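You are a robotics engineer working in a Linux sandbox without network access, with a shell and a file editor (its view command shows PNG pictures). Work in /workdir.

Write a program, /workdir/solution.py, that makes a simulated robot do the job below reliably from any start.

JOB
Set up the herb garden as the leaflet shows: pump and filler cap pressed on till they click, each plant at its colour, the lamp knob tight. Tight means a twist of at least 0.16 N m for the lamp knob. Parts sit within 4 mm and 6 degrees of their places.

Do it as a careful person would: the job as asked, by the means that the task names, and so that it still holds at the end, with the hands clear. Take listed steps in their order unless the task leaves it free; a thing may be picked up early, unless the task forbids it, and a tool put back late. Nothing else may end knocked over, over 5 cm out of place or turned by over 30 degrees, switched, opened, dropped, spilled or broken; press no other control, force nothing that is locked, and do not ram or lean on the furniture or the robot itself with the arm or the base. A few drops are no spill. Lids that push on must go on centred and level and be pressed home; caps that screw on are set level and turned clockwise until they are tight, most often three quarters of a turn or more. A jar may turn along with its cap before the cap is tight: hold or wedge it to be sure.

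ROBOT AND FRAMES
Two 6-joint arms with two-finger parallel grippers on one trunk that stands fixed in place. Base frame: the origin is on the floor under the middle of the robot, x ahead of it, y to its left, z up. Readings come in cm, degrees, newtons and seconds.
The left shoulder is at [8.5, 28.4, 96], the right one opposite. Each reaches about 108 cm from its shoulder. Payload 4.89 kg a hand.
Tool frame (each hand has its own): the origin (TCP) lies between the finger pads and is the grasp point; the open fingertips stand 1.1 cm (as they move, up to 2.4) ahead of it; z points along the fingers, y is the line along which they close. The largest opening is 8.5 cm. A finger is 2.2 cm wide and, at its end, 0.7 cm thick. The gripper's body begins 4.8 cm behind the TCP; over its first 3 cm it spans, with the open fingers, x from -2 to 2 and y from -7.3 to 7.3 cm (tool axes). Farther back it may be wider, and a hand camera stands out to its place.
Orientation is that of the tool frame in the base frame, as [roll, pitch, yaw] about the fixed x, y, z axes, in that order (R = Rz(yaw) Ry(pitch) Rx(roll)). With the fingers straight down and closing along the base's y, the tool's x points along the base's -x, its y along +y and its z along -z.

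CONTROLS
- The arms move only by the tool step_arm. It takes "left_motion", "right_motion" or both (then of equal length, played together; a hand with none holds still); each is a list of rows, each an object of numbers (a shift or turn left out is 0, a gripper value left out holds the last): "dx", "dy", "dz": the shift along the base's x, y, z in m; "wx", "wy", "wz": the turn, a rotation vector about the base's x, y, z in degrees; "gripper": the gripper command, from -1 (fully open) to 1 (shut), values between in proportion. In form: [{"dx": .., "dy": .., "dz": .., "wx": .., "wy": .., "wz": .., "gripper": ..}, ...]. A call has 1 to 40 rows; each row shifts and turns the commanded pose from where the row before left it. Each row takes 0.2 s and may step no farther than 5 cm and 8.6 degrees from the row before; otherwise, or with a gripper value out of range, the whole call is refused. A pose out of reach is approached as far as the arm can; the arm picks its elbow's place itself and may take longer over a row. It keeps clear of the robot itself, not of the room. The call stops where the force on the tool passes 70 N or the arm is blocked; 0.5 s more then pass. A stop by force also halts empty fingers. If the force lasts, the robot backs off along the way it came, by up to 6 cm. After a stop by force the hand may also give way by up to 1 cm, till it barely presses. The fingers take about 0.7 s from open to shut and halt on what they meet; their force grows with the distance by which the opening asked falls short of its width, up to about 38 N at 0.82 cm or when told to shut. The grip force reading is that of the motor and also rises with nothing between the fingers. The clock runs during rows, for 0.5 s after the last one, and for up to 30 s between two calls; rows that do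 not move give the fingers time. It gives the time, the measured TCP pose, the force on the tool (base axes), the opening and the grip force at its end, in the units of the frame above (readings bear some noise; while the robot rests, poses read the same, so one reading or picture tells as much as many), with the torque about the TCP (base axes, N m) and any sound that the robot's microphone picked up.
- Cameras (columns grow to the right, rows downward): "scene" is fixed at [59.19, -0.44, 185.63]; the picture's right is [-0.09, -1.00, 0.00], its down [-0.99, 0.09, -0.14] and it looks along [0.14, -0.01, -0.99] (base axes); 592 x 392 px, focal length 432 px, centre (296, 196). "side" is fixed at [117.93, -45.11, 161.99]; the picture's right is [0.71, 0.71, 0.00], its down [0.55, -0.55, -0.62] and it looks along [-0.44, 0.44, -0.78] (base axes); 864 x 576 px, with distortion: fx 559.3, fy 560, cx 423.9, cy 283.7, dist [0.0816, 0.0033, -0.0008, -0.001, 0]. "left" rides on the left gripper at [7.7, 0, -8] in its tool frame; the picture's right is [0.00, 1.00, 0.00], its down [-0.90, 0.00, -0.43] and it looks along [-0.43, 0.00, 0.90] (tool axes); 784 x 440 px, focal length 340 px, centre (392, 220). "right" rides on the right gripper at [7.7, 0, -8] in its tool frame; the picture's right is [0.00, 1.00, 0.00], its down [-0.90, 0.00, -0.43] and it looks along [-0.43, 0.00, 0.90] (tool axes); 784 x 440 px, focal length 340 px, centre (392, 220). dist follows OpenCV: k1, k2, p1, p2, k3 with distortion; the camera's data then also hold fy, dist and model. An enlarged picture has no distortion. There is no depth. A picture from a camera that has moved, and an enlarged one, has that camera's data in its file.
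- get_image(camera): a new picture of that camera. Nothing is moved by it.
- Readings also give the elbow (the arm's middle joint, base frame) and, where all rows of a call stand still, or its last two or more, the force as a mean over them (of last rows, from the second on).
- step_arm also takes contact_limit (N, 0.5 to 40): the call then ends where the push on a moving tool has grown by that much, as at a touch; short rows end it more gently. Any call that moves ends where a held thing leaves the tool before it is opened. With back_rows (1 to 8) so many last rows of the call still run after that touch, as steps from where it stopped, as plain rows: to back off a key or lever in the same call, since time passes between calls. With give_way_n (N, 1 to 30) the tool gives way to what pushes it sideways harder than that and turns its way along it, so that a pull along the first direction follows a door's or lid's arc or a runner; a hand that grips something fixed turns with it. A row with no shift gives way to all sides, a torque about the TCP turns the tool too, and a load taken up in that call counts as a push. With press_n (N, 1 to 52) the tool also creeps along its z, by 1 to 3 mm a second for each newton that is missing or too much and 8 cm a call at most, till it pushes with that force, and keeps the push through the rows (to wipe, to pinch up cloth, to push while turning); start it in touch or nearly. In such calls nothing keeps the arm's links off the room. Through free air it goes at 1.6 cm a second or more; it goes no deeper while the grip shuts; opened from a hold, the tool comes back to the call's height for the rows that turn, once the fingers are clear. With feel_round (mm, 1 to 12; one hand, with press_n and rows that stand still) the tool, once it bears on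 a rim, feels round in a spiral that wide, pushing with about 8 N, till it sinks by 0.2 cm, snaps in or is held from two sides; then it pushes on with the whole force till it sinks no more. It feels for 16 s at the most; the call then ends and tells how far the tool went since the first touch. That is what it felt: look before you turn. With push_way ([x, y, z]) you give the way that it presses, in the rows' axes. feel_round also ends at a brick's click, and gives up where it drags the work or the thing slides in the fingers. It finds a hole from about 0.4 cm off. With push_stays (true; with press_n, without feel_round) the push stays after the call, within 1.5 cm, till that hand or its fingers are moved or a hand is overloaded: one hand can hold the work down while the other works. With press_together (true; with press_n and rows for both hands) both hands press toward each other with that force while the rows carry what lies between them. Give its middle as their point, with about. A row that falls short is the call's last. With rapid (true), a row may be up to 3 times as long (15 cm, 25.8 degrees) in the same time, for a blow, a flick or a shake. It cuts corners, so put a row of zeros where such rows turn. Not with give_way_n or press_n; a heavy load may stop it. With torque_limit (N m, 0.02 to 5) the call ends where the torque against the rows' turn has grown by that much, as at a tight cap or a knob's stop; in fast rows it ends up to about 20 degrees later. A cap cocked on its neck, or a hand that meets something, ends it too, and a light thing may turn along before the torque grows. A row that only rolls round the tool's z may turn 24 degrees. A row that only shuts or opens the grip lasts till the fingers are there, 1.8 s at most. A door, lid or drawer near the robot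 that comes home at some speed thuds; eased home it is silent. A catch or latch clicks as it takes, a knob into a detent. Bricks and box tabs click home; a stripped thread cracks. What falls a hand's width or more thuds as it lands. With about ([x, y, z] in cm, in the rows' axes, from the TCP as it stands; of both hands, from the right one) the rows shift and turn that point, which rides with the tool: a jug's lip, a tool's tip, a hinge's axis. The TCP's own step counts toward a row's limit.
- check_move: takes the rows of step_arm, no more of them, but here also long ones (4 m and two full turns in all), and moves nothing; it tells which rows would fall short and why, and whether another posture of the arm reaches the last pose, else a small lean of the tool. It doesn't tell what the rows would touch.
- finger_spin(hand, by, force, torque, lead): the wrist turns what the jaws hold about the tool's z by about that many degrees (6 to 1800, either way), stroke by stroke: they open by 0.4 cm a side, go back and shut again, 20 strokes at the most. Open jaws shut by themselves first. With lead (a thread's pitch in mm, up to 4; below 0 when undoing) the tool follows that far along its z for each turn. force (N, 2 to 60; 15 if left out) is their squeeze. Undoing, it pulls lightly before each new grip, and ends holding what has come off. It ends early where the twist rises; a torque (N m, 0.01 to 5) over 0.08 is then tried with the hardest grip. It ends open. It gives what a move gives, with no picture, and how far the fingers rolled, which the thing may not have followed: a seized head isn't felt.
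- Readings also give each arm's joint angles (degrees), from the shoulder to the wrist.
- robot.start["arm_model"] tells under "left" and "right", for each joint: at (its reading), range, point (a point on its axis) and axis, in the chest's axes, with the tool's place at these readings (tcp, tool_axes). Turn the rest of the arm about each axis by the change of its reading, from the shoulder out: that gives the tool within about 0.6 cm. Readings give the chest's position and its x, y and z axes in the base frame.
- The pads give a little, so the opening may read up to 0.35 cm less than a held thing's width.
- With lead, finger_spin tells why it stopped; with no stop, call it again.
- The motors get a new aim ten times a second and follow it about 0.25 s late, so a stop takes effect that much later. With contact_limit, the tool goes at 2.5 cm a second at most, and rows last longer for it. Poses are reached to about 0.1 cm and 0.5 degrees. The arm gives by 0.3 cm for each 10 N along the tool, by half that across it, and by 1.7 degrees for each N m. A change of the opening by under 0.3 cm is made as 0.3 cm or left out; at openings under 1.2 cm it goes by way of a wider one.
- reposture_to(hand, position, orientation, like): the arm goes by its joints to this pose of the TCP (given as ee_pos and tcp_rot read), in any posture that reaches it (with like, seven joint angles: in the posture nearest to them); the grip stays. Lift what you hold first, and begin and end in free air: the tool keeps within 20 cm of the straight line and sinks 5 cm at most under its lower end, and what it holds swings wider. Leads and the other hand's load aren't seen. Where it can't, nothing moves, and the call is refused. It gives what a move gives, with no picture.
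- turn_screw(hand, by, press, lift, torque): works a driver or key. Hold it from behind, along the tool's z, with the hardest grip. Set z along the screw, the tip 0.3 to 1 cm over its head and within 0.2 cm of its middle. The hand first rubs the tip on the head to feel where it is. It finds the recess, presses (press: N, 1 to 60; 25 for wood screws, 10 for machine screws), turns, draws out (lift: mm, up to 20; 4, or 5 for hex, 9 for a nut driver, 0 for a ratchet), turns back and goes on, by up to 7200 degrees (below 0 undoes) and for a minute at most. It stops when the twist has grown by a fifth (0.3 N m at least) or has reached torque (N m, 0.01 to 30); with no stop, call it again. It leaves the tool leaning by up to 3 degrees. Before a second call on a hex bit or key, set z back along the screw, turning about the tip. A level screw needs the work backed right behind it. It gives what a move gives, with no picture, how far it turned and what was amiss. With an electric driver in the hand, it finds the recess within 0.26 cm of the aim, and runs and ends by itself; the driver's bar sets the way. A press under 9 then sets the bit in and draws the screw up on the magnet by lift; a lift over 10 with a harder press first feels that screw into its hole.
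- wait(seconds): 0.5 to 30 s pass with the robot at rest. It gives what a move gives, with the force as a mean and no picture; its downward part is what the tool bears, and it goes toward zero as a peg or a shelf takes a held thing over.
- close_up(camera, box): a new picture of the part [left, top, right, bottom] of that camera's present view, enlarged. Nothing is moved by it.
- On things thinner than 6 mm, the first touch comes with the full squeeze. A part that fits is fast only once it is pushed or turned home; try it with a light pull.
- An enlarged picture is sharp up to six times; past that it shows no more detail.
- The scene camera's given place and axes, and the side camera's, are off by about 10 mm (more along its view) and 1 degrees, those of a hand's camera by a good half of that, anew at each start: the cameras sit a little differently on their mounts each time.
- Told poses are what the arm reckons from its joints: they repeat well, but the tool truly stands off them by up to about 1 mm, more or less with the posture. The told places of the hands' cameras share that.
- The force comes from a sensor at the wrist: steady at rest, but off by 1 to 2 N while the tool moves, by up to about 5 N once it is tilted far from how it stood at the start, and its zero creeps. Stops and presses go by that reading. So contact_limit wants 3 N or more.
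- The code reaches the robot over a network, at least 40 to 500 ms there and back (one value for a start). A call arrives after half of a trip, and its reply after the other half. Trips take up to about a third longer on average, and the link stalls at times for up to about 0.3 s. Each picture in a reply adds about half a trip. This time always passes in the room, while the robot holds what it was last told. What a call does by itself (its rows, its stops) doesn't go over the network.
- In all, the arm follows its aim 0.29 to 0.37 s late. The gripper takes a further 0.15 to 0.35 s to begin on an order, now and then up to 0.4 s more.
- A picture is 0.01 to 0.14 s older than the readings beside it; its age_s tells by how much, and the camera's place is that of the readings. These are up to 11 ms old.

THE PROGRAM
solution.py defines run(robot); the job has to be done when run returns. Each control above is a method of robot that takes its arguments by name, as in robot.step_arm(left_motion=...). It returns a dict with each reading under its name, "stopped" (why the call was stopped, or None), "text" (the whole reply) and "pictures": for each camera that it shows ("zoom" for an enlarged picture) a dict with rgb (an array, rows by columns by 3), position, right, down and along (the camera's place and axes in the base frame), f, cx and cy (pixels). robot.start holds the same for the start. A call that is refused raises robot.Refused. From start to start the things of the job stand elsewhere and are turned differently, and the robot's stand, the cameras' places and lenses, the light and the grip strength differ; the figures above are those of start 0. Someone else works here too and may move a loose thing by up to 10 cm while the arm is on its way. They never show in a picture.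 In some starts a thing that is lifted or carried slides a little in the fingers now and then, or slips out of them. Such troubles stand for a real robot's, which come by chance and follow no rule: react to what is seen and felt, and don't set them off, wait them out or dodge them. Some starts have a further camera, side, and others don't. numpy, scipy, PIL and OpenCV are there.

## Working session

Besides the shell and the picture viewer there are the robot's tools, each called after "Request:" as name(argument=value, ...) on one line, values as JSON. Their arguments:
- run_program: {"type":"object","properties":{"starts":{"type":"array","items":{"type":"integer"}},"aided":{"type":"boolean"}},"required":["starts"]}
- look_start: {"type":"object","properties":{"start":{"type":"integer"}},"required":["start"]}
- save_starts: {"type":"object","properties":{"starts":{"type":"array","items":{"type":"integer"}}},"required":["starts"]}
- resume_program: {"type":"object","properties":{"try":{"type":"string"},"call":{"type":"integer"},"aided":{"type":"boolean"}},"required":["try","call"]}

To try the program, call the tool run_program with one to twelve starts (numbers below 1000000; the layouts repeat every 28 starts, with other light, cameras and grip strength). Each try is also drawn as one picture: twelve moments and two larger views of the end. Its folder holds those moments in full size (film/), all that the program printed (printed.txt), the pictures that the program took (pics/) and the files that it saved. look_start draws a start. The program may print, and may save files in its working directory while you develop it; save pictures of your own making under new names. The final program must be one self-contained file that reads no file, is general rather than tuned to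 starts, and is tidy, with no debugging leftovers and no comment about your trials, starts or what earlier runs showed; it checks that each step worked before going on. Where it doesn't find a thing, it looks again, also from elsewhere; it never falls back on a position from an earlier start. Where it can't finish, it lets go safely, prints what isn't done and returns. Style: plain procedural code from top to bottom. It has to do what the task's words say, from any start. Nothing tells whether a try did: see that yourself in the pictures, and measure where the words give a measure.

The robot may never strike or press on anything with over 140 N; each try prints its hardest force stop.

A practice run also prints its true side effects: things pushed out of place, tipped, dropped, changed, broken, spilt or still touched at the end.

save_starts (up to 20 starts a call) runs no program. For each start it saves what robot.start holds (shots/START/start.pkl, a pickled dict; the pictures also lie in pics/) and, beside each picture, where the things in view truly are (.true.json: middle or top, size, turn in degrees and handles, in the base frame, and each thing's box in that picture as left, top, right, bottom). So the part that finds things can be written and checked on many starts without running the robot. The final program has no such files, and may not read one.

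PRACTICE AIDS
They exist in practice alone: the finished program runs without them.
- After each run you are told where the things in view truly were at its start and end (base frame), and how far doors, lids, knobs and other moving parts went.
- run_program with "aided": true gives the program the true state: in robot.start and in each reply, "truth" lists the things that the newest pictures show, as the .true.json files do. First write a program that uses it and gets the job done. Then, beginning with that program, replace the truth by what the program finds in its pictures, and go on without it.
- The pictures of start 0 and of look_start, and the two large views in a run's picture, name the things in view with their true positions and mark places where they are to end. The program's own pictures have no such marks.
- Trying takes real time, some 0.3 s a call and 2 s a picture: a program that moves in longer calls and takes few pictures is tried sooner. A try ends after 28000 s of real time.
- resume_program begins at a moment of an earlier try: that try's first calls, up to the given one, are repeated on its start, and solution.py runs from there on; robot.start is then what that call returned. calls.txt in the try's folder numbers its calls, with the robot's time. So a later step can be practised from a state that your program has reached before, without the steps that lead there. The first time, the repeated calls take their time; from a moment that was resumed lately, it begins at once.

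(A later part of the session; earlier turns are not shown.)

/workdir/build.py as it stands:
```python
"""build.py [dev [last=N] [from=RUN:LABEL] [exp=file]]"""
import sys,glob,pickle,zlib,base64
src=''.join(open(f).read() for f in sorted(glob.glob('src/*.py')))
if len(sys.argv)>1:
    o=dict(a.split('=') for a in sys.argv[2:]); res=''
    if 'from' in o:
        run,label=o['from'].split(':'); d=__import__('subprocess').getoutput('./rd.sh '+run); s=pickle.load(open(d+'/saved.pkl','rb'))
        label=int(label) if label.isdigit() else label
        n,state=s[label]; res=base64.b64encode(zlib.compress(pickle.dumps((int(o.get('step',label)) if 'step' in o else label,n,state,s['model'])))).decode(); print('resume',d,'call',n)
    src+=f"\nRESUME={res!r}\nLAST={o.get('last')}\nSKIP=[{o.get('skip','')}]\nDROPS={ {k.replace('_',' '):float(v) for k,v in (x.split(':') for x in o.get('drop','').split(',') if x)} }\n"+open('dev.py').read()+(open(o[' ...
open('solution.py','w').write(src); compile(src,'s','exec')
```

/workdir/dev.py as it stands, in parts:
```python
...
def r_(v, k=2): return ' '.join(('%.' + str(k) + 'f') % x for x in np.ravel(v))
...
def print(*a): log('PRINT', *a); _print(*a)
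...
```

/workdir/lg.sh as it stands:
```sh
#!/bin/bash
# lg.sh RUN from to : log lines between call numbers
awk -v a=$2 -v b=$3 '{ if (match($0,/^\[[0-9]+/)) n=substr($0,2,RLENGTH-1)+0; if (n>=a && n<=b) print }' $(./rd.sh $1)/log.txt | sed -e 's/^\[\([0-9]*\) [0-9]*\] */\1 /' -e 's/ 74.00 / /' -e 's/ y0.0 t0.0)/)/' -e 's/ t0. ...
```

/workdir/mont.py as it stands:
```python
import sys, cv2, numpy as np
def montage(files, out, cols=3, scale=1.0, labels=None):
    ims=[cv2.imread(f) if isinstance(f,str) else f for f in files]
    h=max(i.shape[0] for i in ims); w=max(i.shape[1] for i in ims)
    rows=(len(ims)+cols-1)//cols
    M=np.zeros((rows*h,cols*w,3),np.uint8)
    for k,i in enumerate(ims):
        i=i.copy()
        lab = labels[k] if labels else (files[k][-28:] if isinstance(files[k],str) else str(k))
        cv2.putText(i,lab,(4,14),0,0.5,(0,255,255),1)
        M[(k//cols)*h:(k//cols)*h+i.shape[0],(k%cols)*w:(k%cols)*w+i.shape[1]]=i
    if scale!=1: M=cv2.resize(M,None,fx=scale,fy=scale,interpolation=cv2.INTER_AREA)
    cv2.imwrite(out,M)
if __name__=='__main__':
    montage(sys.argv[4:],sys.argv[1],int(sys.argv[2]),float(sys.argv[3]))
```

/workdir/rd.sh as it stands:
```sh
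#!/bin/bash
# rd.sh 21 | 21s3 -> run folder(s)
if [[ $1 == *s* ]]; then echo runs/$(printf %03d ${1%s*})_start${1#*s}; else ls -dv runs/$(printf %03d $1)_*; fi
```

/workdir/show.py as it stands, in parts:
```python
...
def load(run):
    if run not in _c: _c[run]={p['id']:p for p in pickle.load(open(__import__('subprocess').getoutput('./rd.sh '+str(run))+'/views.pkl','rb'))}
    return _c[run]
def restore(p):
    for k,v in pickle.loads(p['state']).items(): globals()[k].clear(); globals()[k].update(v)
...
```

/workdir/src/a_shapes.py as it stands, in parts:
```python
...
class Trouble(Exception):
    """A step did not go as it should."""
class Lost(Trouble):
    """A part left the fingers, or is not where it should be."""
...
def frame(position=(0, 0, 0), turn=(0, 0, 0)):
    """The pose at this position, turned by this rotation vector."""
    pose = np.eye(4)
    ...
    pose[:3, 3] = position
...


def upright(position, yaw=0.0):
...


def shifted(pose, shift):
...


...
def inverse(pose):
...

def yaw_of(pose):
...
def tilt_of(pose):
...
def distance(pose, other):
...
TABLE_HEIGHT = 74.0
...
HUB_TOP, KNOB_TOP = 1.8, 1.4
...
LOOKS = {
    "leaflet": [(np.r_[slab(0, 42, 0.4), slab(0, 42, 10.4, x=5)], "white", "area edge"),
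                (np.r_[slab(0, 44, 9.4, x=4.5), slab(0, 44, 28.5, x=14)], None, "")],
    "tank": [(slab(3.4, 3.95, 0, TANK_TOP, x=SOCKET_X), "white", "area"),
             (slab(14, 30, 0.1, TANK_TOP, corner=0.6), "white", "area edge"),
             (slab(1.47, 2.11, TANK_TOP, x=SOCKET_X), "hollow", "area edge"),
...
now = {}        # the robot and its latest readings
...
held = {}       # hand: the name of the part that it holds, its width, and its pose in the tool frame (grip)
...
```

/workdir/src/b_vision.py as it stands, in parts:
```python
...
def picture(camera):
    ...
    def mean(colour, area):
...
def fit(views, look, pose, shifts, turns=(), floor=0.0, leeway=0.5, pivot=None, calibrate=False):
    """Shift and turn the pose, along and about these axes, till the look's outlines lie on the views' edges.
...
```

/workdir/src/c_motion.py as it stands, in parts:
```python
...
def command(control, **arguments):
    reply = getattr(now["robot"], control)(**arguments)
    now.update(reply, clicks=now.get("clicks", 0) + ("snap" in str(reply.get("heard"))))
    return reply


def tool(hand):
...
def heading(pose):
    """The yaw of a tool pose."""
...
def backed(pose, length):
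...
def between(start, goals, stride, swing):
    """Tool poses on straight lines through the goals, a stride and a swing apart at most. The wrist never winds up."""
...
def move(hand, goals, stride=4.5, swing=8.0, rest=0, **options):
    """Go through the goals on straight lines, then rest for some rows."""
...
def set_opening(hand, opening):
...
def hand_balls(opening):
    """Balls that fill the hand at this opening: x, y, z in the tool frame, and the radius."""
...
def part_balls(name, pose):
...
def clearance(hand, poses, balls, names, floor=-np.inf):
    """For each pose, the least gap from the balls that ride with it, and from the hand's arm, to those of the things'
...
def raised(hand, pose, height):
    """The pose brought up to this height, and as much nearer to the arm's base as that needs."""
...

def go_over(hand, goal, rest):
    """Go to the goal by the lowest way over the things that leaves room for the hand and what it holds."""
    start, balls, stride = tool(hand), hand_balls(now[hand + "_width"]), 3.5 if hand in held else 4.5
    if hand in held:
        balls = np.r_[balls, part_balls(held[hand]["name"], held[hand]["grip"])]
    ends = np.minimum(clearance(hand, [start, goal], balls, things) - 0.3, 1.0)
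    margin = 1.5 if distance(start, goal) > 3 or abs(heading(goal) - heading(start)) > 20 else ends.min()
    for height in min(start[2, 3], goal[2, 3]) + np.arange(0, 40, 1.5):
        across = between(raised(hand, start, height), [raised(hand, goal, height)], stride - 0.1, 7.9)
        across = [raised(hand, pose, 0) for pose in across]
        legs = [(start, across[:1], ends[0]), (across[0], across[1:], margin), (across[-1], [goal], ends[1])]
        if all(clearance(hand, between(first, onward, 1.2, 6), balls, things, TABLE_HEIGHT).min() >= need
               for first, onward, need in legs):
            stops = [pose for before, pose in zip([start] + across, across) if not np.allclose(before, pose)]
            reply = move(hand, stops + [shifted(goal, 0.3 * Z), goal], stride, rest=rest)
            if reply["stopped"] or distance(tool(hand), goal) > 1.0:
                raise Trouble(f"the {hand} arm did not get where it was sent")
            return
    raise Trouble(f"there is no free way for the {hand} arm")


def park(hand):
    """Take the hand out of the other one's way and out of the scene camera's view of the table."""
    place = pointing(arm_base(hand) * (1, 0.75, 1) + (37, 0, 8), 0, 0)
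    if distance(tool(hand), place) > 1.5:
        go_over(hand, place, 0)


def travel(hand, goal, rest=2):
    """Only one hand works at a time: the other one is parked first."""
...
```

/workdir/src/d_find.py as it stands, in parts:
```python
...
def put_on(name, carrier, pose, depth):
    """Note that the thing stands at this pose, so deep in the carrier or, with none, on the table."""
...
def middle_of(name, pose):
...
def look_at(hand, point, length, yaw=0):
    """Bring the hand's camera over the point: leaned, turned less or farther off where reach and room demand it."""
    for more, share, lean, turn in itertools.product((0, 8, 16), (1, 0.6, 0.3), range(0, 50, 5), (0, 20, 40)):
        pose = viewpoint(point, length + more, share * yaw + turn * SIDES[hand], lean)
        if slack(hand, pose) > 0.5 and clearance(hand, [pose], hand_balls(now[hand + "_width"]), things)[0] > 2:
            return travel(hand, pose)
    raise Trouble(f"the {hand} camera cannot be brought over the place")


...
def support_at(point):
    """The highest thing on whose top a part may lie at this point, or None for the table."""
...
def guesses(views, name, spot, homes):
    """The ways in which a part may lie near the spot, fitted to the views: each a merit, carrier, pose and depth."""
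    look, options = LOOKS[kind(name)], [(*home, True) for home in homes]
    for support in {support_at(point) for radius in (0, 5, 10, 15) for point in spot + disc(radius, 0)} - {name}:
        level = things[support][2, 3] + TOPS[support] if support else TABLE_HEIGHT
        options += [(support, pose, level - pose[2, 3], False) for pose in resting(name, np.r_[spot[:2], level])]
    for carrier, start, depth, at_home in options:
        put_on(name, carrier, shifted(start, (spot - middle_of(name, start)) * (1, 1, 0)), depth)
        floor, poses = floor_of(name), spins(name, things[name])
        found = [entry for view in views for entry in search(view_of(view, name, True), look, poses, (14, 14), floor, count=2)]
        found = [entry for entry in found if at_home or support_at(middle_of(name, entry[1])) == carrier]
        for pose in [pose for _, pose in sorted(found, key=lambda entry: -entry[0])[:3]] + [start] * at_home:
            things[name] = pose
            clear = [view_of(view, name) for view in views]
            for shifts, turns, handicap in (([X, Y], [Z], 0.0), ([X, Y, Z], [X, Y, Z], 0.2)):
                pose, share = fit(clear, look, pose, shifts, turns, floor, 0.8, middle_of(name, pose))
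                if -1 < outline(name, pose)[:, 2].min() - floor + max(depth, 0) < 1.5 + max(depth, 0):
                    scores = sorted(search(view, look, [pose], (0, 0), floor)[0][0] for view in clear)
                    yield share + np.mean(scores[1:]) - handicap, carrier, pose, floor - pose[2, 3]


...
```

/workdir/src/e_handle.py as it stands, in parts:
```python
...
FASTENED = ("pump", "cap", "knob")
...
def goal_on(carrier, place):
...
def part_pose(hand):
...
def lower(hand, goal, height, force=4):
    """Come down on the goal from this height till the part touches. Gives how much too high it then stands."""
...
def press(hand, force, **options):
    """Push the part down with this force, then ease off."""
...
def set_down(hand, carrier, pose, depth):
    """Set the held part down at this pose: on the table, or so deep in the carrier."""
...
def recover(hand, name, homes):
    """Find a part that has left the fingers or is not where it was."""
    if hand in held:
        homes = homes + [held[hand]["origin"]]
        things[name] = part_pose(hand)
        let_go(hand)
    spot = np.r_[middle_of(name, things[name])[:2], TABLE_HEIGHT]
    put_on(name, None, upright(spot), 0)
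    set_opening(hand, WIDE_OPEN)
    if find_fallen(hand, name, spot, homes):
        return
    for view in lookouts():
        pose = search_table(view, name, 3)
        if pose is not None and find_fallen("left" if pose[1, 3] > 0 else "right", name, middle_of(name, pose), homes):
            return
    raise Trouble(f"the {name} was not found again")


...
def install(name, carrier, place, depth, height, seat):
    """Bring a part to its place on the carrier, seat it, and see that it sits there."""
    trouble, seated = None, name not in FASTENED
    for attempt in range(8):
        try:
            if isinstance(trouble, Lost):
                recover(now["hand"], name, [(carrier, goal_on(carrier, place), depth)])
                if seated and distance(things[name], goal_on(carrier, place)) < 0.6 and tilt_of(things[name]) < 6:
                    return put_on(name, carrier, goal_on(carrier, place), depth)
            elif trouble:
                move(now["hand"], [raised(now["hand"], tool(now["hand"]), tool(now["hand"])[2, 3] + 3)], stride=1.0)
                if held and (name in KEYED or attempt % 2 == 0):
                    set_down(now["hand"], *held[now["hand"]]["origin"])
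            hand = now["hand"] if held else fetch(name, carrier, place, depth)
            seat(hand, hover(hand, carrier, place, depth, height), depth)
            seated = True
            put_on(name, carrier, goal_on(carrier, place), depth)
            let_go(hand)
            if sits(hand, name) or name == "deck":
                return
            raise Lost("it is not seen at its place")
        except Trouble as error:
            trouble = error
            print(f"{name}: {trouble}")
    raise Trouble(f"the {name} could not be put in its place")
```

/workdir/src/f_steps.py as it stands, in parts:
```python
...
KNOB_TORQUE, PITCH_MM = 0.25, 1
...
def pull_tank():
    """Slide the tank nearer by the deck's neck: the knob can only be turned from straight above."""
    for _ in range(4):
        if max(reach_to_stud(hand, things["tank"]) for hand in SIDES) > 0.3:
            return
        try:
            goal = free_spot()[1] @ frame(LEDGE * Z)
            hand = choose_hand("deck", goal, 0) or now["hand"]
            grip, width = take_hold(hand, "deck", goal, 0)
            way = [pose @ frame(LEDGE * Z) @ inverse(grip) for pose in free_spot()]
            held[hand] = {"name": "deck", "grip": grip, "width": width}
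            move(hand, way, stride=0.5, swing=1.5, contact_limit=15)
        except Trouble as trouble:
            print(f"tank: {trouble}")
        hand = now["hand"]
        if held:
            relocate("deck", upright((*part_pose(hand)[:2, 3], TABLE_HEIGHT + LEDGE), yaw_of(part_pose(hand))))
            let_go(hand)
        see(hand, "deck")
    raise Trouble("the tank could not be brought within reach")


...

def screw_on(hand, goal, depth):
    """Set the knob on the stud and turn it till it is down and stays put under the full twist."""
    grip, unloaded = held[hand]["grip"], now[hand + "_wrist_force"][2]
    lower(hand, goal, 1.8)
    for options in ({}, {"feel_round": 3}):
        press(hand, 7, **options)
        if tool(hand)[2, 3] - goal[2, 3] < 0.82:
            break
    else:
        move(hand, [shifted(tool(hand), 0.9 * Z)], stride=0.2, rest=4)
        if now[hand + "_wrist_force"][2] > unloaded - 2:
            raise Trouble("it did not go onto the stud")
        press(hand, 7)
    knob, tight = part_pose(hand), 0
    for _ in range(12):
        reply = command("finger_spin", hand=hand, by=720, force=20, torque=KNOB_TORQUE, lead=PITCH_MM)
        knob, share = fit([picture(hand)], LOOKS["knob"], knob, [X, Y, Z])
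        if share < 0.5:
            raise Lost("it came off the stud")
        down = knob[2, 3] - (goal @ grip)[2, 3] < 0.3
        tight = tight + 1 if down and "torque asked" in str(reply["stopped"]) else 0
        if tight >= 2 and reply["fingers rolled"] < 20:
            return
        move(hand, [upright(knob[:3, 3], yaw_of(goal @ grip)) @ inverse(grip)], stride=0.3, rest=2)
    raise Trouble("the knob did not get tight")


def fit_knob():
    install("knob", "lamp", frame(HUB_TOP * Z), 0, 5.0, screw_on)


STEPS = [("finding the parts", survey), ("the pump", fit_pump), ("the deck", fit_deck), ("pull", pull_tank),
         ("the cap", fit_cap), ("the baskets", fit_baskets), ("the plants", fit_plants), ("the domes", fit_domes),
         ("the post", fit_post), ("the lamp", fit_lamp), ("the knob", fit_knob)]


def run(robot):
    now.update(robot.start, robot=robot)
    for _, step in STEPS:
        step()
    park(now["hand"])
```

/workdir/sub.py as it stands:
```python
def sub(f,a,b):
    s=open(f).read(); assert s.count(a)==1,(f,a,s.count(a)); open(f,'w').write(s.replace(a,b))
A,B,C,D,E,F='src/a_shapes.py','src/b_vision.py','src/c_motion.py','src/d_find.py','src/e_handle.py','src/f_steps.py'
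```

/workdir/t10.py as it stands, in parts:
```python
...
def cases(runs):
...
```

```bash
cd /workdir && ./lg.sh 29s6 612 619 130 | grep -v " fit " ; ./lg.sh 29s6 541 577 130 | grep "HOLD\|lower\|grip \|STOP" | cut -c1-120
```

```text
612 . 2 r 85.66 -37.96 77.78 y0.0 l0.4 F -0.1 -1.3 -0.6 M 0.20 -0.03 -0.02 w 2.76  
612 DROP knob row 9 of 18
613 . 11 r 82.24 -10.48 99.25 y0.0 l0.2 F 0.2 -1.3 0.0 M 0.20 0.01 0.00 w 3.64  heard: thud
613 PRINT knob: dropped for practice
614 . 1 r 82.22 -10.48 99.24 y-0.0 l0.2 F -0.1 -1.7 0.1 M 0.27 -0.04 -0.02 w 4.12  heard: thud
615 . 8 r 82.26 -10.53 107.28 y-0.0 l0.2 F -0.2 -0.9 -0.5 M 0.15 -0.03 -0.04 w 4.12  
616 . 1 r 82.26 -10.53 107.27 y-0.0 l0.2 F 0.1 -0.7 -0.5 M 0.13 0.00 -0.03 w 8.48  
617 . 12 r 79.24 -5.77 104.73 y-56.9 l0.1 F -0.2 -1.3 0.4 M 0.21 -0.03 -0.02 w 8.48  
618 SEARCH knob reach 3.5 s0.00 (76.74 -15.98)
618 SEARCH knob reach 13 s0.00 (82.49 1.02)
618 PRINT knob: there is no free way for the right arm
619 . 3 r 79.24 -5.76 107.69 y-56.9 l0.1 F -0.5 -1.4 -0.3 M 0.21 -0.08 -0.01 w 8.48  
619 PRINT knob: there is no room to grip the knob
561 HOLD post 88.65 -21.54 76.46 y-80 l45 slack 4.5 w 2.0
564 grip 8.99 0.04 11.80 part (82.80 -2.52 84.40 y0.3 t0.3)
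567 . 6 r 80.71 -2.62 93.02 y0.2 l44.7 F 0.3 -3.0 2.1 M 0.30 0.06 0.25 w 2.0 {'contact_limit': 4} STOP 4 (right) as much
567 lower: high by -0.01
```

```bash
cd /workdir && python3 - <<'EOF'
from sub import *
s=open(C).read()
i=s.index('def go_over('); j=s.index('def park(')
s=s[:i]+'''def route(hand, goal):
    """The lowest way, if any, over the things to the goal that leaves room for the hand and what it holds."""
    start, balls = tool(hand), hand_balls(now[hand + "_width"])
    if hand in held:
        balls = np.r_[balls, part_balls(held[hand]["name"], held[hand]["grip"])]
    ends = np.minimum(clearance(hand, [start, goal], balls, things) - 0.3, 1.0)
    margin = 1.5 if distance(start, goal) > 3 or abs(heading(goal) - heading(start)) > 20 else ends.min()
    for height in min(start[2, 3], goal[2, 3]) + np.arange(0, 40, 1.5):
        across = between(raised(hand, start, height), [raised(hand, goal, height)], stride_of(hand) - 0.1, 7.9)
        across = [raised(hand, pose, 0) for pose in across]
        legs = [(start, across[:1], ends[0]), (across[0], across[1:], margin), (across[-1], [goal], ends[1])]
        if all(clearance(hand, between(first, onward, 1.2, 6), balls, things, TABLE_HEIGHT).min() >= need
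               for first, onward, need in legs):
            stops = [pose for before, pose in zip([start] + across, across) if not np.allclose(before, pose)]
            return stops + [shifted(goal, 0.3 * Z), goal]
    return None


def go_over(hand, goal, rest):
    stops = route(hand, goal)
    if not stops:
        raise Trouble(f"there is no free way for the {hand} arm")
    if move(hand, stops, stride_of(hand), rest=rest)["stopped"] or distance(tool(hand), goal) > 1.0:
        raise Trouble(f"the {hand} arm did not get where it was sent")


'''+s[j:]
s=s.replace('def route(','''def stride_of(hand):
    return 3.5 if hand in held else 4.5


def route(''')
open(C,'w').write(s)
sub(D,'''things)[0] > 2:
            return travel(hand, pose)''','''things)[0] > 2:
            if route(hand, pose):
                return travel(hand, pose)''')
sub(D,'''        found = [entry for entry in found if at_home or support_at(middle_of(name, entry[1])) == carrier]
''','''        under = [support_at(middle_of(name, pose)) for _, pose in found]
        found = [entry for entry, support in zip(found, under) if support == carrier or at_home and support]
''')
sub(E,'''            return
    raise Trouble(f"the {name} was not found again")''','''            return
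    put_on(name, None, upright(spot), 0)
    raise Trouble("it was not found again")''')
sub(E,'''    trouble, seated = None, name not in FASTENED
''','''    lost, seated = False, name not in FASTENED
''')
sub(E,'''            if isinstance(trouble, Lost):
                recover(now["hand"], name, [(carrier, goal_on(carrier, place), depth)])
''','''            if lost:
                recover(now["hand"], name, [(carrier, goal_on(carrier, place), depth)])
                lost = False
''')
sub(E,'            elif trouble:\n','            elif attempt:\n')
sub(E,'''        except Trouble as error:
            trouble = error
''','''        except Trouble as trouble:
            lost = lost or isinstance(trouble, Lost)
''')
sub(E,'''                    return put_on(name, carrier, goal_on(carrier, place), depth)
''','''                    return put_on(name, carrier, goal_on(carrier, place), depth)
                seated = name not in FASTENED
''')
EOF
python3 build.py dev last=5 drop=pump:.55,deck:.55,cap:.65
```

```text
(no output)
```

Request:
run_program(starts=[12,13,1], aided=true)

```text
start 12: the program ran to its end; ended at 608 s after 197 calls; force stops 0; side effects: none; picture: runs/030_start12/film.png
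truly, at the start (base frame, cm): garden tank middle [91.9, 3.5, 78.1], turned -94.0 degrees; planting deck middle [70.5, 6.7, 75.1], turned -93.0 degrees; grow basket middle [70.5, 45.2, 76.9], turned -81.0 degrees; purple basil seedling middle [93.9, 44.0, 78.8], turned -77.0 degrees; grow basket middle [71.5, 39.1, 76.9], turned -81.0 degrees; purple basil seedling middle [90.7, 30.5, 78.8], turned -27.0 degrees; grow basket middle [72.5, 32.9, 76.9], turned -81.0 degrees; rosemary seedling middle [96.7, 31.9, 79.9], turned 23.0 degrees; grow basket middle [76.6, 46.2, 76.9], turned -81.0 degrees; rosemary seedling middle [89.3, 36.5, 79.9], turned 73.0 degrees; grow basket middle [77.6, 40.0, 76.9], turned -81.0 degrees; seed plug middle [87.9, 42.6, 77.2], turned 123.0 degrees; grow basket middle [78.6, 33.9, 76.9], turned -81.0 degrees; seed plug middle [95.3, 37.9, 77.2], turned 173.0 degrees; clear dome middle [97.2, -18.8, 75.8], turned -72.0 degrees; clear dome middle [92.2, -26.2, 75.8], turned -90.0 degrees
truly, at the end (base frame, cm): garden tank middle [72.9, 2.0, 78.1], turned -90.0 degrees; planting deck middle [71.2, 2.0, 82.5], turned -90.0 degrees; grow basket middle [70.5, 45.2, 76.9], turned -81.0 degrees; purple basil seedling middle [93.9, 44.0, 78.8], turned -77.0 degrees; grow basket middle [71.5, 39.1, 76.9], turned -81.0 degrees; purple basil seedling middle [90.7, 30.5, 78.8], turned -27.0 degrees; grow basket middle [72.5, 32.9, 76.9], turned -81.0 degrees; rosemary seedling middle [96.7, 31.9, 79.9], turned 23.0 degrees; grow basket middle [76.6, 46.2, 76.9], turned -81.0 degrees; rosemary seedling middle [89.3, 36.5, 79.9], turned 73.0 degrees; grow basket middle [77.6, 40.0, 76.9], turned -81.0 degrees; seed plug middle [87.9, 42.6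, 77.2], turned 123.0 degrees; grow basket middle [78.6, 33.9, 76.9], turned -81.0 degrees; seed plug middle [95.3, 37.9, 77.2], turned 173.0 degrees; clear dome middle [97.2, -18.8, 75.8], turned -72.0 degrees; clear dome middle [92.2, -26.2, 75.8], turned -90.0 degrees
pump: dropped for practice
deck: dropped for practice
cap: dropped for practice

start 13: the program ran to its end; ended at 724 s after 248 calls; force stops 0; side effects: herb cap is still touched; picture: runs/030_start13/film.png
truly, at the start (base frame, cm): garden tank middle [90.9, 3.5, 78.1], turned -90.0 degrees; planting deck middle [68.5, 5.2, 75.1], turned -90.0 degrees; grow basket middle [70.3, 40.5, 76.9], turned -100.0 degrees; purple basil seedling middle [92.6, 40.6, 78.8], turned -79.0 degrees; grow basket middle [69.2, 34.4, 76.9], turned -100.0 degrees; purple basil seedling middle [88.8, 27.3, 78.8], turned -29.0 degrees; grow basket middle [68.1, 28.3, 76.9], turned -100.0 degrees; rosemary seedling middle [94.9, 28.4, 79.9], turned 21.0 degrees; grow basket middle [76.4, 39.4, 76.9], turned -100.0 degrees; rosemary seedling middle [87.7, 33.4, 79.9], turned 71.0 degrees; grow basket middle [75.3, 33.3, 76.9], turned -100.0 degrees; seed plug middle [86.6, 39.5, 77.2], turned 121.0 degrees; grow basket middle [74.2, 27.2, 76.9], turned -100.0 degrees; seed plug middle [93.8, 34.5, 77.2], turned 171.0 degrees; clear dome middle [93.5, -17.0, 75.8], turned -118.0 degrees; clear dome middle [94.3, -28.2, 75.8], turned -72.0 degrees
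truly, at the end (base frame, cm): garden tank middle [72.6, 2.3, 78.1], turned -90.0 degrees; planting deck middle [70.8, 2.4, 82.5], turned -90.0 degrees; grow basket middle [70.3, 40.5, 76.9], turned -100.0 degrees; purple basil seedling middle [92.6, 40.6, 78.8], turned -79.0 degrees; grow basket middle [69.2, 34.4, 76.9], turned -100.0 degrees; purple basil seedling middle [88.8, 27.3, 78.8], turned -29.0 degrees; grow basket middle [68.1, 28.3, 76.9], turned -100.0 degrees; rosemary seedling middle [94.9, 28.4, 79.9], turned 21.0 degrees; grow basket middle [76.4, 39.4, 76.9], turned -100.0 degrees; rosemary seedling middle [87.7, 33.4, 79.9], turned 71.0 degrees; grow basket middle [75.3, 33.3, 76.9], turned -100.0 degrees; seed plug middle [86.6, 39.5, 77.2], turned 121.0 degrees; grow basket middle [74.2, 27.2, 76.9], turned -100.0 degrees; seed plug middle [93.8, 34.5, 77.2], turned 171.0 degrees; clear dome middle [93.5, -17.0, 75.8], turned -118.0 degrees; clear dome middle [94.3, -28.2, 75.8], turned -72.0 degrees
pump: the fingers did not close on the pump
pump: dropped for practice
deck: dropped for practice
cap: dropped for practice
cap: it did not click
cap: it did not click
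cap: it did not click
cap: it did not click
cap: it did not click
cap: it did not click
cap: it did not click
 **k); after(r, *a, **k); return r
  File "solution.py", line 1325, in install
    raise Trouble(f"the {name} could not be put in its place")
<run_path>.Trouble: the cap could not be put in its place

start 1: the program ran to its end; ended at 192 s after 65 calls; force stops 0; side effects: none; picture: runs/030_start1/film.png
truly, at the start (base frame, cm): garden tank middle [90.7, 2.9, 78.1], turned -79.0 degrees; planting deck middle [68.5, 8.5, 75.1], turned -90.0 degrees; grow basket middle [73.8, 45.3, 76.9], turned -105.0 degrees; purple basil seedling middle [95.9, 38.6, 78.8], turned -93.0 degrees; grow basket middle [72.1, 39.3, 76.9], turned -105.0 degrees; purple basil seedling middle [89.0, 26.6, 78.8], turned -43.0 degrees; grow basket middle [70.5, 33.4, 76.9], turned -105.0 degrees; rosemary seedling middle [95.2, 26.2, 79.9], turned 7.0 degrees; grow basket middle [79.7, 43.7, 76.9], turned -105.0 degrees; rosemary seedling middle [89.3, 32.7, 79.9], turned 57.0 degrees; grow basket middle [78.1, 37.7, 76.9], turned -105.0 degrees; seed plug middle [89.7, 38.9, 77.2], turned 107.0 degrees; grow basket middle [76.5, 31.7, 76.9], turned -105.0 degrees; seed plug middle [95.5, 32.4, 77.2], turned 157.0 degrees; clear dome middle [93.9, -18.1, 75.8], turned -93.0 degrees; clear dome middle [91.0, -25.9, 75.8], turned -119.0 degrees
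truly, at the end (base frame, cm): garden tank middle [90.7, 2.9, 78.1], turned -79.0 degrees; planting deck middle [68.5, 8.5, 75.1], turned -90.0 degrees; grow basket middle [73.8, 45.3, 76.9], turned -105.0 degrees; purple basil seedling middle [95.9, 38.6, 78.8], turned -93.0 degrees; grow basket middle [72.1, 39.3, 76.9], turned -105.0 degrees; purple basil seedling middle [89.0, 26.6, 78.8], turned -43.0 degrees; grow basket middle [70.5, 33.4, 76.9], turned -105.0 degrees; rosemary seedling middle [95.2, 26.2, 79.9], turned 7.0 degrees; grow basket middle [79.7, 43.7, 76.9], turned -105.0 degrees; rosemary seedling middle [89.3, 32.7, 79.9], turned 57.0 degrees; grow basket middle [78.1, 37.7, 76.9], turned -105.0 degrees; seed plug middle [89.7, 38.9, 77.2], turned 107.0 degrees; grow basket middle [76.5, 31.7, 76.9], turned -105.0 degrees; seed plug middle [95.5, 32.4, 77.2], turned 157.0 degrees; clear dome middle [93.9, -18.1, 75.8], turned -93.0 degrees; clear dome middle [91.0, -25.9, 75.8], turned -119.0 degrees
pump: dropped for practice
pump: there is no room to grip the pump
pump: there is no room to grip the pump
pump: there is no room to grip the pump
pump: there is no room to grip the pump
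pump: there is no room to grip the pump
pump: there is no room to grip the pump
pump: there is no room to grip the pump
**k); after(r, *a, **k); return r
  File "solution.py", line 1325, in install
    raise Trouble(f"the {name} could not be put in its place")
<run_path>.Trouble: the pump could not be put in its place
```

```bash
cd /workdir && ./sm.sh 30
```

```text
== runs/030_start1

  49 DROP pump row 6 of 14 
  50 PRINT pump: dropped for practice 
  59 GUESS 37s 0.97 tank 87.2 -9.2 76.1 t90 | 0.95 tank 87.2 -9.2 76.1 t90 | 0.95 tank 87. 
  59 PRINT pump: there is no room to grip the pump 
  !!     raise Trouble(f"the {name} could not be put in its place") 
  !! <run_path>.Trouble: the pump could not be put in its place 
  ===== end call 65 t 192.1 real 170
== runs/030_start12

  49 DROP pump row 6 of 14 
  50 PRINT pump: dropped for practice 
  59 GUESS 39s 0.47 deck 74.3 12.4 77.1 t0 | 0.38 tank 90.2 3.7 76.8 t0 | 0.38 tank 90.2 3 
  67 GUESS 18s 0.84 None 83.1 -23.5 76.5 t0 | 0.83 None 83.1 -23.5 76.5 t0 | 0.75 None 83. 
  77 GUESS 21s 1.24 None 83.4 -22.7 75.8 t90 | 1.14 None 83.4 -22.7 75.8 t88 | 0.85 None 8 pump@116 h0.01,-0.08,0.13 q.68 o0.0; 
  126 DROP deck row 5 of 13 
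  127 PRINT deck: dropped for practice 
  136 GUESS 32s 1.75 None 71.8 6.5 74.4 t0 | 1.75 None 71.8 6.5 74.4 t0 | 1.75 None 71.8 6. . 
  170 DROP cap row 9 of 17 
  171 PRINT cap: dropped for practice 
  180 GUESS 33s 1.79 None 80.1 -14.4 74.8 t0 | 1.79 None 80.1 -14.4 74.8 t0 | 1.73 None 80. . 
  ===== end call 197 t 607.9 real 425
== runs/030_start13

  49 PRINT pump: the fingers did not close on the pump 
  52 MOVED pump 79.9 -19.7 -> 73.4 -12.8
  
  58 DROP pump row 6 of 15 
  59 PRINT pump: dropped for practice 
  68 GUESS 38s 1.65 None 78.2 -8.4 76.5 t0 | 1.65 None 78.2 -8.4 76.5 t0 | 1.65 None 78.2  . 
  94 DROP deck row 6 of 14 
  95 PRINT deck: dropped for practice 
  104 GUESS 31s 1.75 None 73.4 4.8 74.4 t0 | 1.75 None 73.4 4.8 74.4 t0 | 1.75 None 73.4 4. deck@122 h0.43 q1.00 o0.1; 
  139 DROP cap row 9 of 17 
  140 PRINT cap: dropped for practice 
  149 GUESS 16s 0.38 deck 73.1 -18.9 84.3 t29 | 0.33 deck 73.8 -20.1 83.2 t0 | 0.24 deck 70 
  157 GUESS 17s 1.72 None 79.0 -25.5 74.8 t0 | 1.71 None 79.0 -25.5 74.8 t0 | 1.71 None 79. 
  170 PRINT cap: it did not click 
  !!     raise Trouble(f"the {name} could not be put in its place") 
  !! <run_path>.Trouble: the cap could not be put in its place 
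  ===== end call 248 t 723.8 real 498
```

```bash
cd /workdir && python3 show.py 30s13 153 155 160 30s12:176 30s12:178 30s12:183 30s1:55 30s1:57 30s1:59 cols=3 scale=.6 plain=1; ./lg.sh 30s13 157 157 200 | grep GUESS; ./lg.sh 30s13 161 170 190 | grep "lower\|press_n\|grip" | head -5
```

```text
157 GUESS 17s 1.72 None 79.0 -25.5 74.8 t0 | 1.71 None 79.0 -25.5 74.8 t0 | 1.71 None 79.0 -25.5 74.8 t0
166 grip 0.10 -0.04 2.22 part (70.78 2.20 86.00 y0.4 t0.7)
168 lower: high by 1.36
169 . 10 r 70.99 2.20 86.10 y-0.0 l0.9 F 2.7 1.4 7.5 M 0.08 0.07 -0.02 w 3.7 {'press_n': 38, 'feel_round': 4} the right tool went since the first touch: [0.02, -0.11, -0.01]
```

View /workdir/v/a.png

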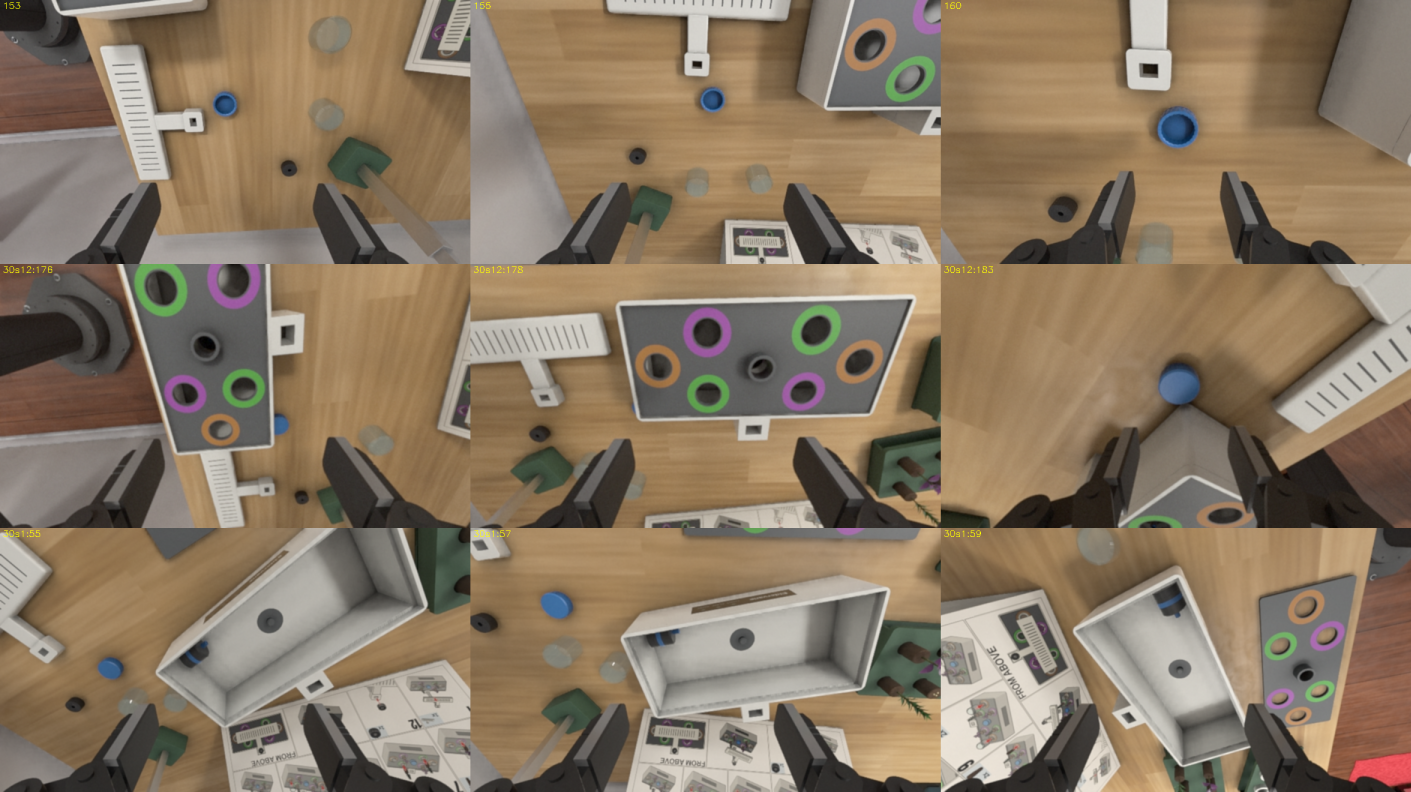

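```bash
cd /workdir && cat > t13.py <<'EOF'
exec(open('show.py').read().split("if __name__")[0])
import subprocess
for arg in sys.argv[1:]:
    run,idx=arg.split(':'); c=[pickle.loads(x) for x in pickle.load(open(subprocess.getoutput('./rd.sh '+run)+'/cases.pkl','rb'))]; c=next(x for x in c if x['ids'][-1]==int(idx))
    views=[restore(load(run)[i]) for i in c['ids']]
    for k,v in c['state'].items(): globals()[k].clear(); globals()[k].update(v)
    r=sorted(guesses(views,c['name'],c['spot'],c['homes']),key=lambda e:-e[0]); seen=set()
    print(arg,c['name'],end=': ')
    for m,car,p,d in r:
        k=round(tilt_of(p)/90)
        if k not in seen: seen.add(k); print('%.2f'%m,car,np.round(middle_of(c['name'],p),1),'t%.0f'%tilt_of(p),end=' | ')
    print()
EOF
python3 t13.py 30s13:157 30s12:180 30s12:77 30s12:67 30s1:59 28s6:288 28s6:335 29s6:301 27s11:618 27s11:457 27s11:525
```

```text
30s13:157 cap: 1.72 None [ 79.  -25.5  74.8] t0 | 1.58 None [ 79.  -25.5  74.7] t180 | 1.33 None [ 78.9 -25.5  74.9] t132 | 
30s12:180 cap: 1.79 None [ 80.1 -14.4  74.8] t0 | 1.08 None [ 80.1 -14.3  74.7] t180 | 1.02 None [ 79.8 -13.6  75.8] t90 | 
30s12:77 pump: 1.24 None [ 83.4 -22.7  75.8] t90 | 0.85 None [ 83.3 -23.6  76.5] t0 | 
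30s12:67 pump: 0.84 None [ 83.1 -23.5  76.5] t0 | 0.66 None [ 82.8 -23.4  76.7] t55 | 
30s1:59 pump: 0.97 tank [87.2 -9.2 76.1] t90 | 0.70 tank [87.1 -9.8 76.8] t0 | 
28s6:288 dome 1: 1.70 None [92.6 -3.3 75.9] t90 | 1.26 None [92.7 -3.  75.8] t0 | 1.10 None [92.5 -3.3 75.8] t180 | 
28s6:335 dome 2: 1.05 deck [78.5 -2.5 84. ] t4 | 0.84 tank [83.9 -2.7 76.5] t90 | 0.61 tank [83.7 -2.5 76.2] t180 | 
29s6:301 dome 2: 0.81 deck [78.1 -5.  83.8] t0 | 0.75 deck [78.3  7.9 84.2] t90 | 0.50 tank [82.5 -1.9 76.2] t180 | 
27s11:618 dome 1: 1.65 None [ 94.2 -27.5  75.8] t180 | 1.43 None [ 94.2 -27.5  76.4] t1 | 1.26 None [ 94.4 -27.7  76.2] t90 | 
27s11:457 rosemary 1: 1.38 None [91.8 13.2 75.1] t88 | 0.69 None [95.3 23.5 79.4] t0 | 
27s11:525 seed plug 1: 0.56 None [81.2  8.6 75. ] t88 | 0.49 basket 1 [77.8  5.2 81.2] t0 | 
```

```bash
cd /workdir && for r in 1.42 1.58; do sed -i "s/\"cap\": \[(disc([0-9.]*, 0)/\"cap\": [(disc($r, 0)/" src/a_shapes.py; python3 t13.py 30s13:157 30s12:180; done
```

```text
30s13:157 cap: 1.72 None [ 79.  -25.5  74.8] t0 | 1.44 None [ 79.  -25.5  74.7] t180 | 1.11 None [ 78.9 -25.8  75.3] t76 | 
30s12:180 cap: 1.79 None [ 80.1 -14.4  74.8] t0 | 1.10 None [ 80.1 -14.3  74.7] t180 | 1.02 None [ 79.8 -13.6  75.8] t90 | 
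30s13:157 cap: 1.72 None [ 79.  -25.5  74.8] t0 | 1.25 None [ 79.  -25.5  74.7] t180 | 0.98 None [ 79.1 -25.2  75.8] t90 | 
30s12:180 cap: 1.79 None [ 80.1 -14.4  74.8] t0 | 1.04 None [ 80.1 -14.3  74.7] t180 | 1.02 None [ 79.8 -13.6  75.8] t90 | 
```

```bash
cd /workdir && sed -i "s/\"cap\": \[(disc([0-9.]*, 0)/\"cap\": [(disc(1.5, 0)/" src/a_shapes.py && python3 - <<'EOF'
from sub import *
sub(D,'''                    yield share + np.mean(scores[1:]) - handicap,''','''                    # A cap has the same outline either way up, so the rim inside it counts for more.
                    bonus = 0.35 * (name == "cap" and tilt_of(pose) > 135)
                    yield share + np.mean(scores[1:]) + bonus - handicap,''')
sub(C,'''    reply = getattr(now["robot"], control)(**arguments)
    now.update(reply, clicks=now.get("clicks", 0) + ("snap" in str(reply.get("heard"))))
''','''    """Call one of the robot's controls, keep its readings and count the clicks that it heard."""
    try:
        reply = getattr(now["robot"], control)(**arguments)
    except now["robot"].Refused as refusal:
        raise Trouble(f"{control} was refused: {refusal}") from refusal
    now.update(reply, clicks=now["clicks"] + ("snap" in str(reply.get("heard"))))
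''')
sub(E,'''    """Bring a part to its place on the carrier, seat it, and see that it sits there."""
    lost, seated = False, name not in FASTENED
''','''    """Bring a part to its place on the carrier, seat it, and see that it sits there."""
    lost, seated = False, name not in FASTENED
''')
s=open(F).read()
i=s.index('def screw_on(')
s=s[:i]+'''def screw_on(hand, goal, depth):
    """Set the knob on the stud and turn it till it is down and stays put under the full twist."""
    grip, unloaded = held[hand]["grip"], now[hand + "_wrist_force"][2]
    lower(hand, goal, 1.8)
    for options in ({}, {"feel_round": 3}):
        press(hand, 7, **options)
        if tool(hand)[2, 3] - goal[2, 3] < 0.82:
            break
    else:
        # A light pull tells whether the thread has taken it all the same.
        move(hand, [shifted(tool(hand), 0.9 * Z)], stride=0.2, rest=4)
        if now[hand + "_wrist_force"][2] > unloaded - 2:
            raise Trouble("it did not go onto the stud")
        press(hand, 7)
    knob, stops = part_pose(hand), 0
    for count in range(12):
        reply = command("finger_spin", hand=hand, by=720, force=20, torque=KNOB_TORQUE, lead=PITCH_MM)
        seen, share = fit([picture(hand)], LOOKS["knob"], knob, [X, Y, Z])
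        if share < 0.5 and count == 0:
            raise Lost("it came off the stud")
        knob = seen if share >= 0.5 else part_pose(hand)
        down = knob[2, 3] - (goal @ grip)[2, 3] < 0.3
        stops = stops + 1 if down and "torque asked" in str(reply["stopped"]) else 0
        now["tight"] = stops >= 2 and reply["fingers rolled"] < 20
        if now["tight"]:
            return
        move(hand, [upright(knob[:3, 3], yaw_of(goal @ grip)) @ inverse(grip)], stride=0.3, rest=2)


def fit_knob():
    install("knob", "lamp", frame(HUB_TOP * Z), 0, 5.0, screw_on)
    if not now["tight"]:
        raise Trouble("the knob did not get tight")


def withdraw(hand):
    """Put back what the hand still holds and park it. Failing that, lower the load till it touches, and let go."""
    try:
        if hand in held:
            set_down(hand, *held[hand]["origin"])
        park(hand)
    except Trouble as trouble:
        print(f"{hand} hand: {trouble}")
        if held.pop(hand, None):
            move(hand, [shifted(tool(hand), (TABLE_HEIGHT - tool(hand)[2, 3]) * Z)], stride=0.4, contact_limit=5)
            set_opening(hand, now[hand + "_width"] + 1.5)
        move(hand, [raised(hand, backed(tool(hand), 8), 0)], stride=1.5)


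STEPS = [("finding the parts", survey), ("the pump", fit_pump), ("the deck", fit_deck),
         ("bringing the tank within reach", pull_tank), ("the filler cap", fit_cap), ("the baskets", fit_baskets),
         ("the plants", fit_plants), ("the domes", fit_domes), ("the post", fit_post), ("the lamp", fit_lamp),
         ("the knob", fit_knob)]


def run(robot):
    now.update(robot.start, robot=robot, hand="right", clicks=0)
    for index, (_, step) in enumerate(STEPS):
        try:
            step()
        except Trouble as trouble:
            print(f"Stopped because {trouble}. Not done: {', '.join(what for what, _ in STEPS[index:])}.")
            break
    else:
        print("The herb garden is set up.")
    withdraw(now["hand"])
'''
open(F,'w').write(s)
sub(F,'''            held[hand] = {"name": "deck", "grip": grip, "width": width}
''','''            held[hand] = {"name": "deck", "grip": grip, "width": width}
''')
EOF
python3 build.py dev from=30s13:4 last=5 drop=cap:.65
```

```text
resume runs/030_start13 call 132
```

Request:
resume_program(try="030_start13", call=132, aided=true)

```text
start 13: the program ran to its end; ended at 482 s after 48 calls; force stops 0; side effects: none; picture: runs/031_start13/film.png
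truly, at the start (base frame, cm): garden tank middle [90.9, 3.5, 78.1], turned -90.0 degrees; planting deck middle [68.5, 5.2, 75.1], turned -90.0 degrees; grow basket middle [70.3, 40.5, 76.9], turned -100.0 degrees; purple basil seedling middle [92.6, 40.6, 78.8], turned -79.0 degrees; grow basket middle [69.2, 34.4, 76.9], turned -100.0 degrees; purple basil seedling middle [88.8, 27.3, 78.8], turned -29.0 degrees; grow basket middle [68.1, 28.3, 76.9], turned -100.0 degrees; rosemary seedling middle [94.9, 28.4, 79.9], turned 21.0 degrees; grow basket middle [76.4, 39.4, 76.9], turned -100.0 degrees; rosemary seedling middle [87.7, 33.4, 79.9], turned 71.0 degrees; grow basket middle [75.3, 33.3, 76.9], turned -100.0 degrees; seed plug middle [86.6, 39.5, 77.2], turned 121.0 degrees; grow basket middle [74.2, 27.2, 76.9], turned -100.0 degrees; seed plug middle [93.8, 34.5, 77.2], turned 171.0 degrees; clear dome middle [93.5, -17.0, 75.8], turned -118.0 degrees; clear dome middle [94.3, -28.2, 75.8], turned -72.0 degrees
truly, at the end (base frame, cm): garden tank middle [72.6, 2.3, 78.1], turned -90.0 degrees; planting deck middle [70.8, 2.2, 82.5], turned -90.0 degrees; grow basket middle [70.3, 40.5, 76.9], turned -100.0 degrees; purple basil seedling middle [92.6, 40.6, 78.8], turned -79.0 degrees; grow basket middle [69.2, 34.4, 76.9], turned -100.0 degrees; purple basil seedling middle [88.8, 27.3, 78.8], turned -29.0 degrees; grow basket middle [68.1, 28.3, 76.9], turned -100.0 degrees; rosemary seedling middle [94.9, 28.4, 79.9], turned 21.0 degrees; grow basket middle [76.4, 39.4, 76.9], turned -100.0 degrees; rosemary seedling middle [87.7, 33.4, 79.9], turned 71.0 degrees; grow basket middle [75.3, 33.3, 76.9], turned -100.0 degrees; seed plug middle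 [86.6, 39.5, 77.2], turned 121.0 degrees; grow basket middle [74.2, 27.2, 76.9], turned -100.0 degrees; seed plug middle [93.8, 34.5, 77.2], turned 171.0 degrees; clear dome middle [93.5, -17.0, 75.8], turned -118.0 degrees; clear dome middle [94.3, -28.2, 75.8], turned -72.0 degrees
cap: dropped for practice
The herb garden is set up.
```

```bash
cd /workdir && ./sm.sh 31; ./lg.sh 31s13 150 400 120 | grep "HOLD\|lower\|grip "; python3 build.py dev
```

```text
== runs/031_start13

  139 DROP cap row 9 of 17 
  140 PRINT cap: dropped for practice 
  149 GUESS 11s 1.89 None 80.3 -15.1 74.7 t180 | 1.88 None 80.3 -15.1 74.7 t180 | 1.88 None cap@179 h-0.03,0.18 q.95 o0.2; 
  179 PRINT The herb garden is set up. 
  ===== end call 180 t 481.7 real 147
155 HOLD cap 80.82 -16.46 76.34 y108 l45 slack 9.4 w 3.7
160 lower: high by -0.03
169 HOLD cap 94.81 2.17 77.25 y89 l45 slack 0.7 w 3.7
172 grip 0.33 -0.04 2.84 part (71.28 2.19 86.07 y0.2 t0.8)
174 lower: high by 0.18
```

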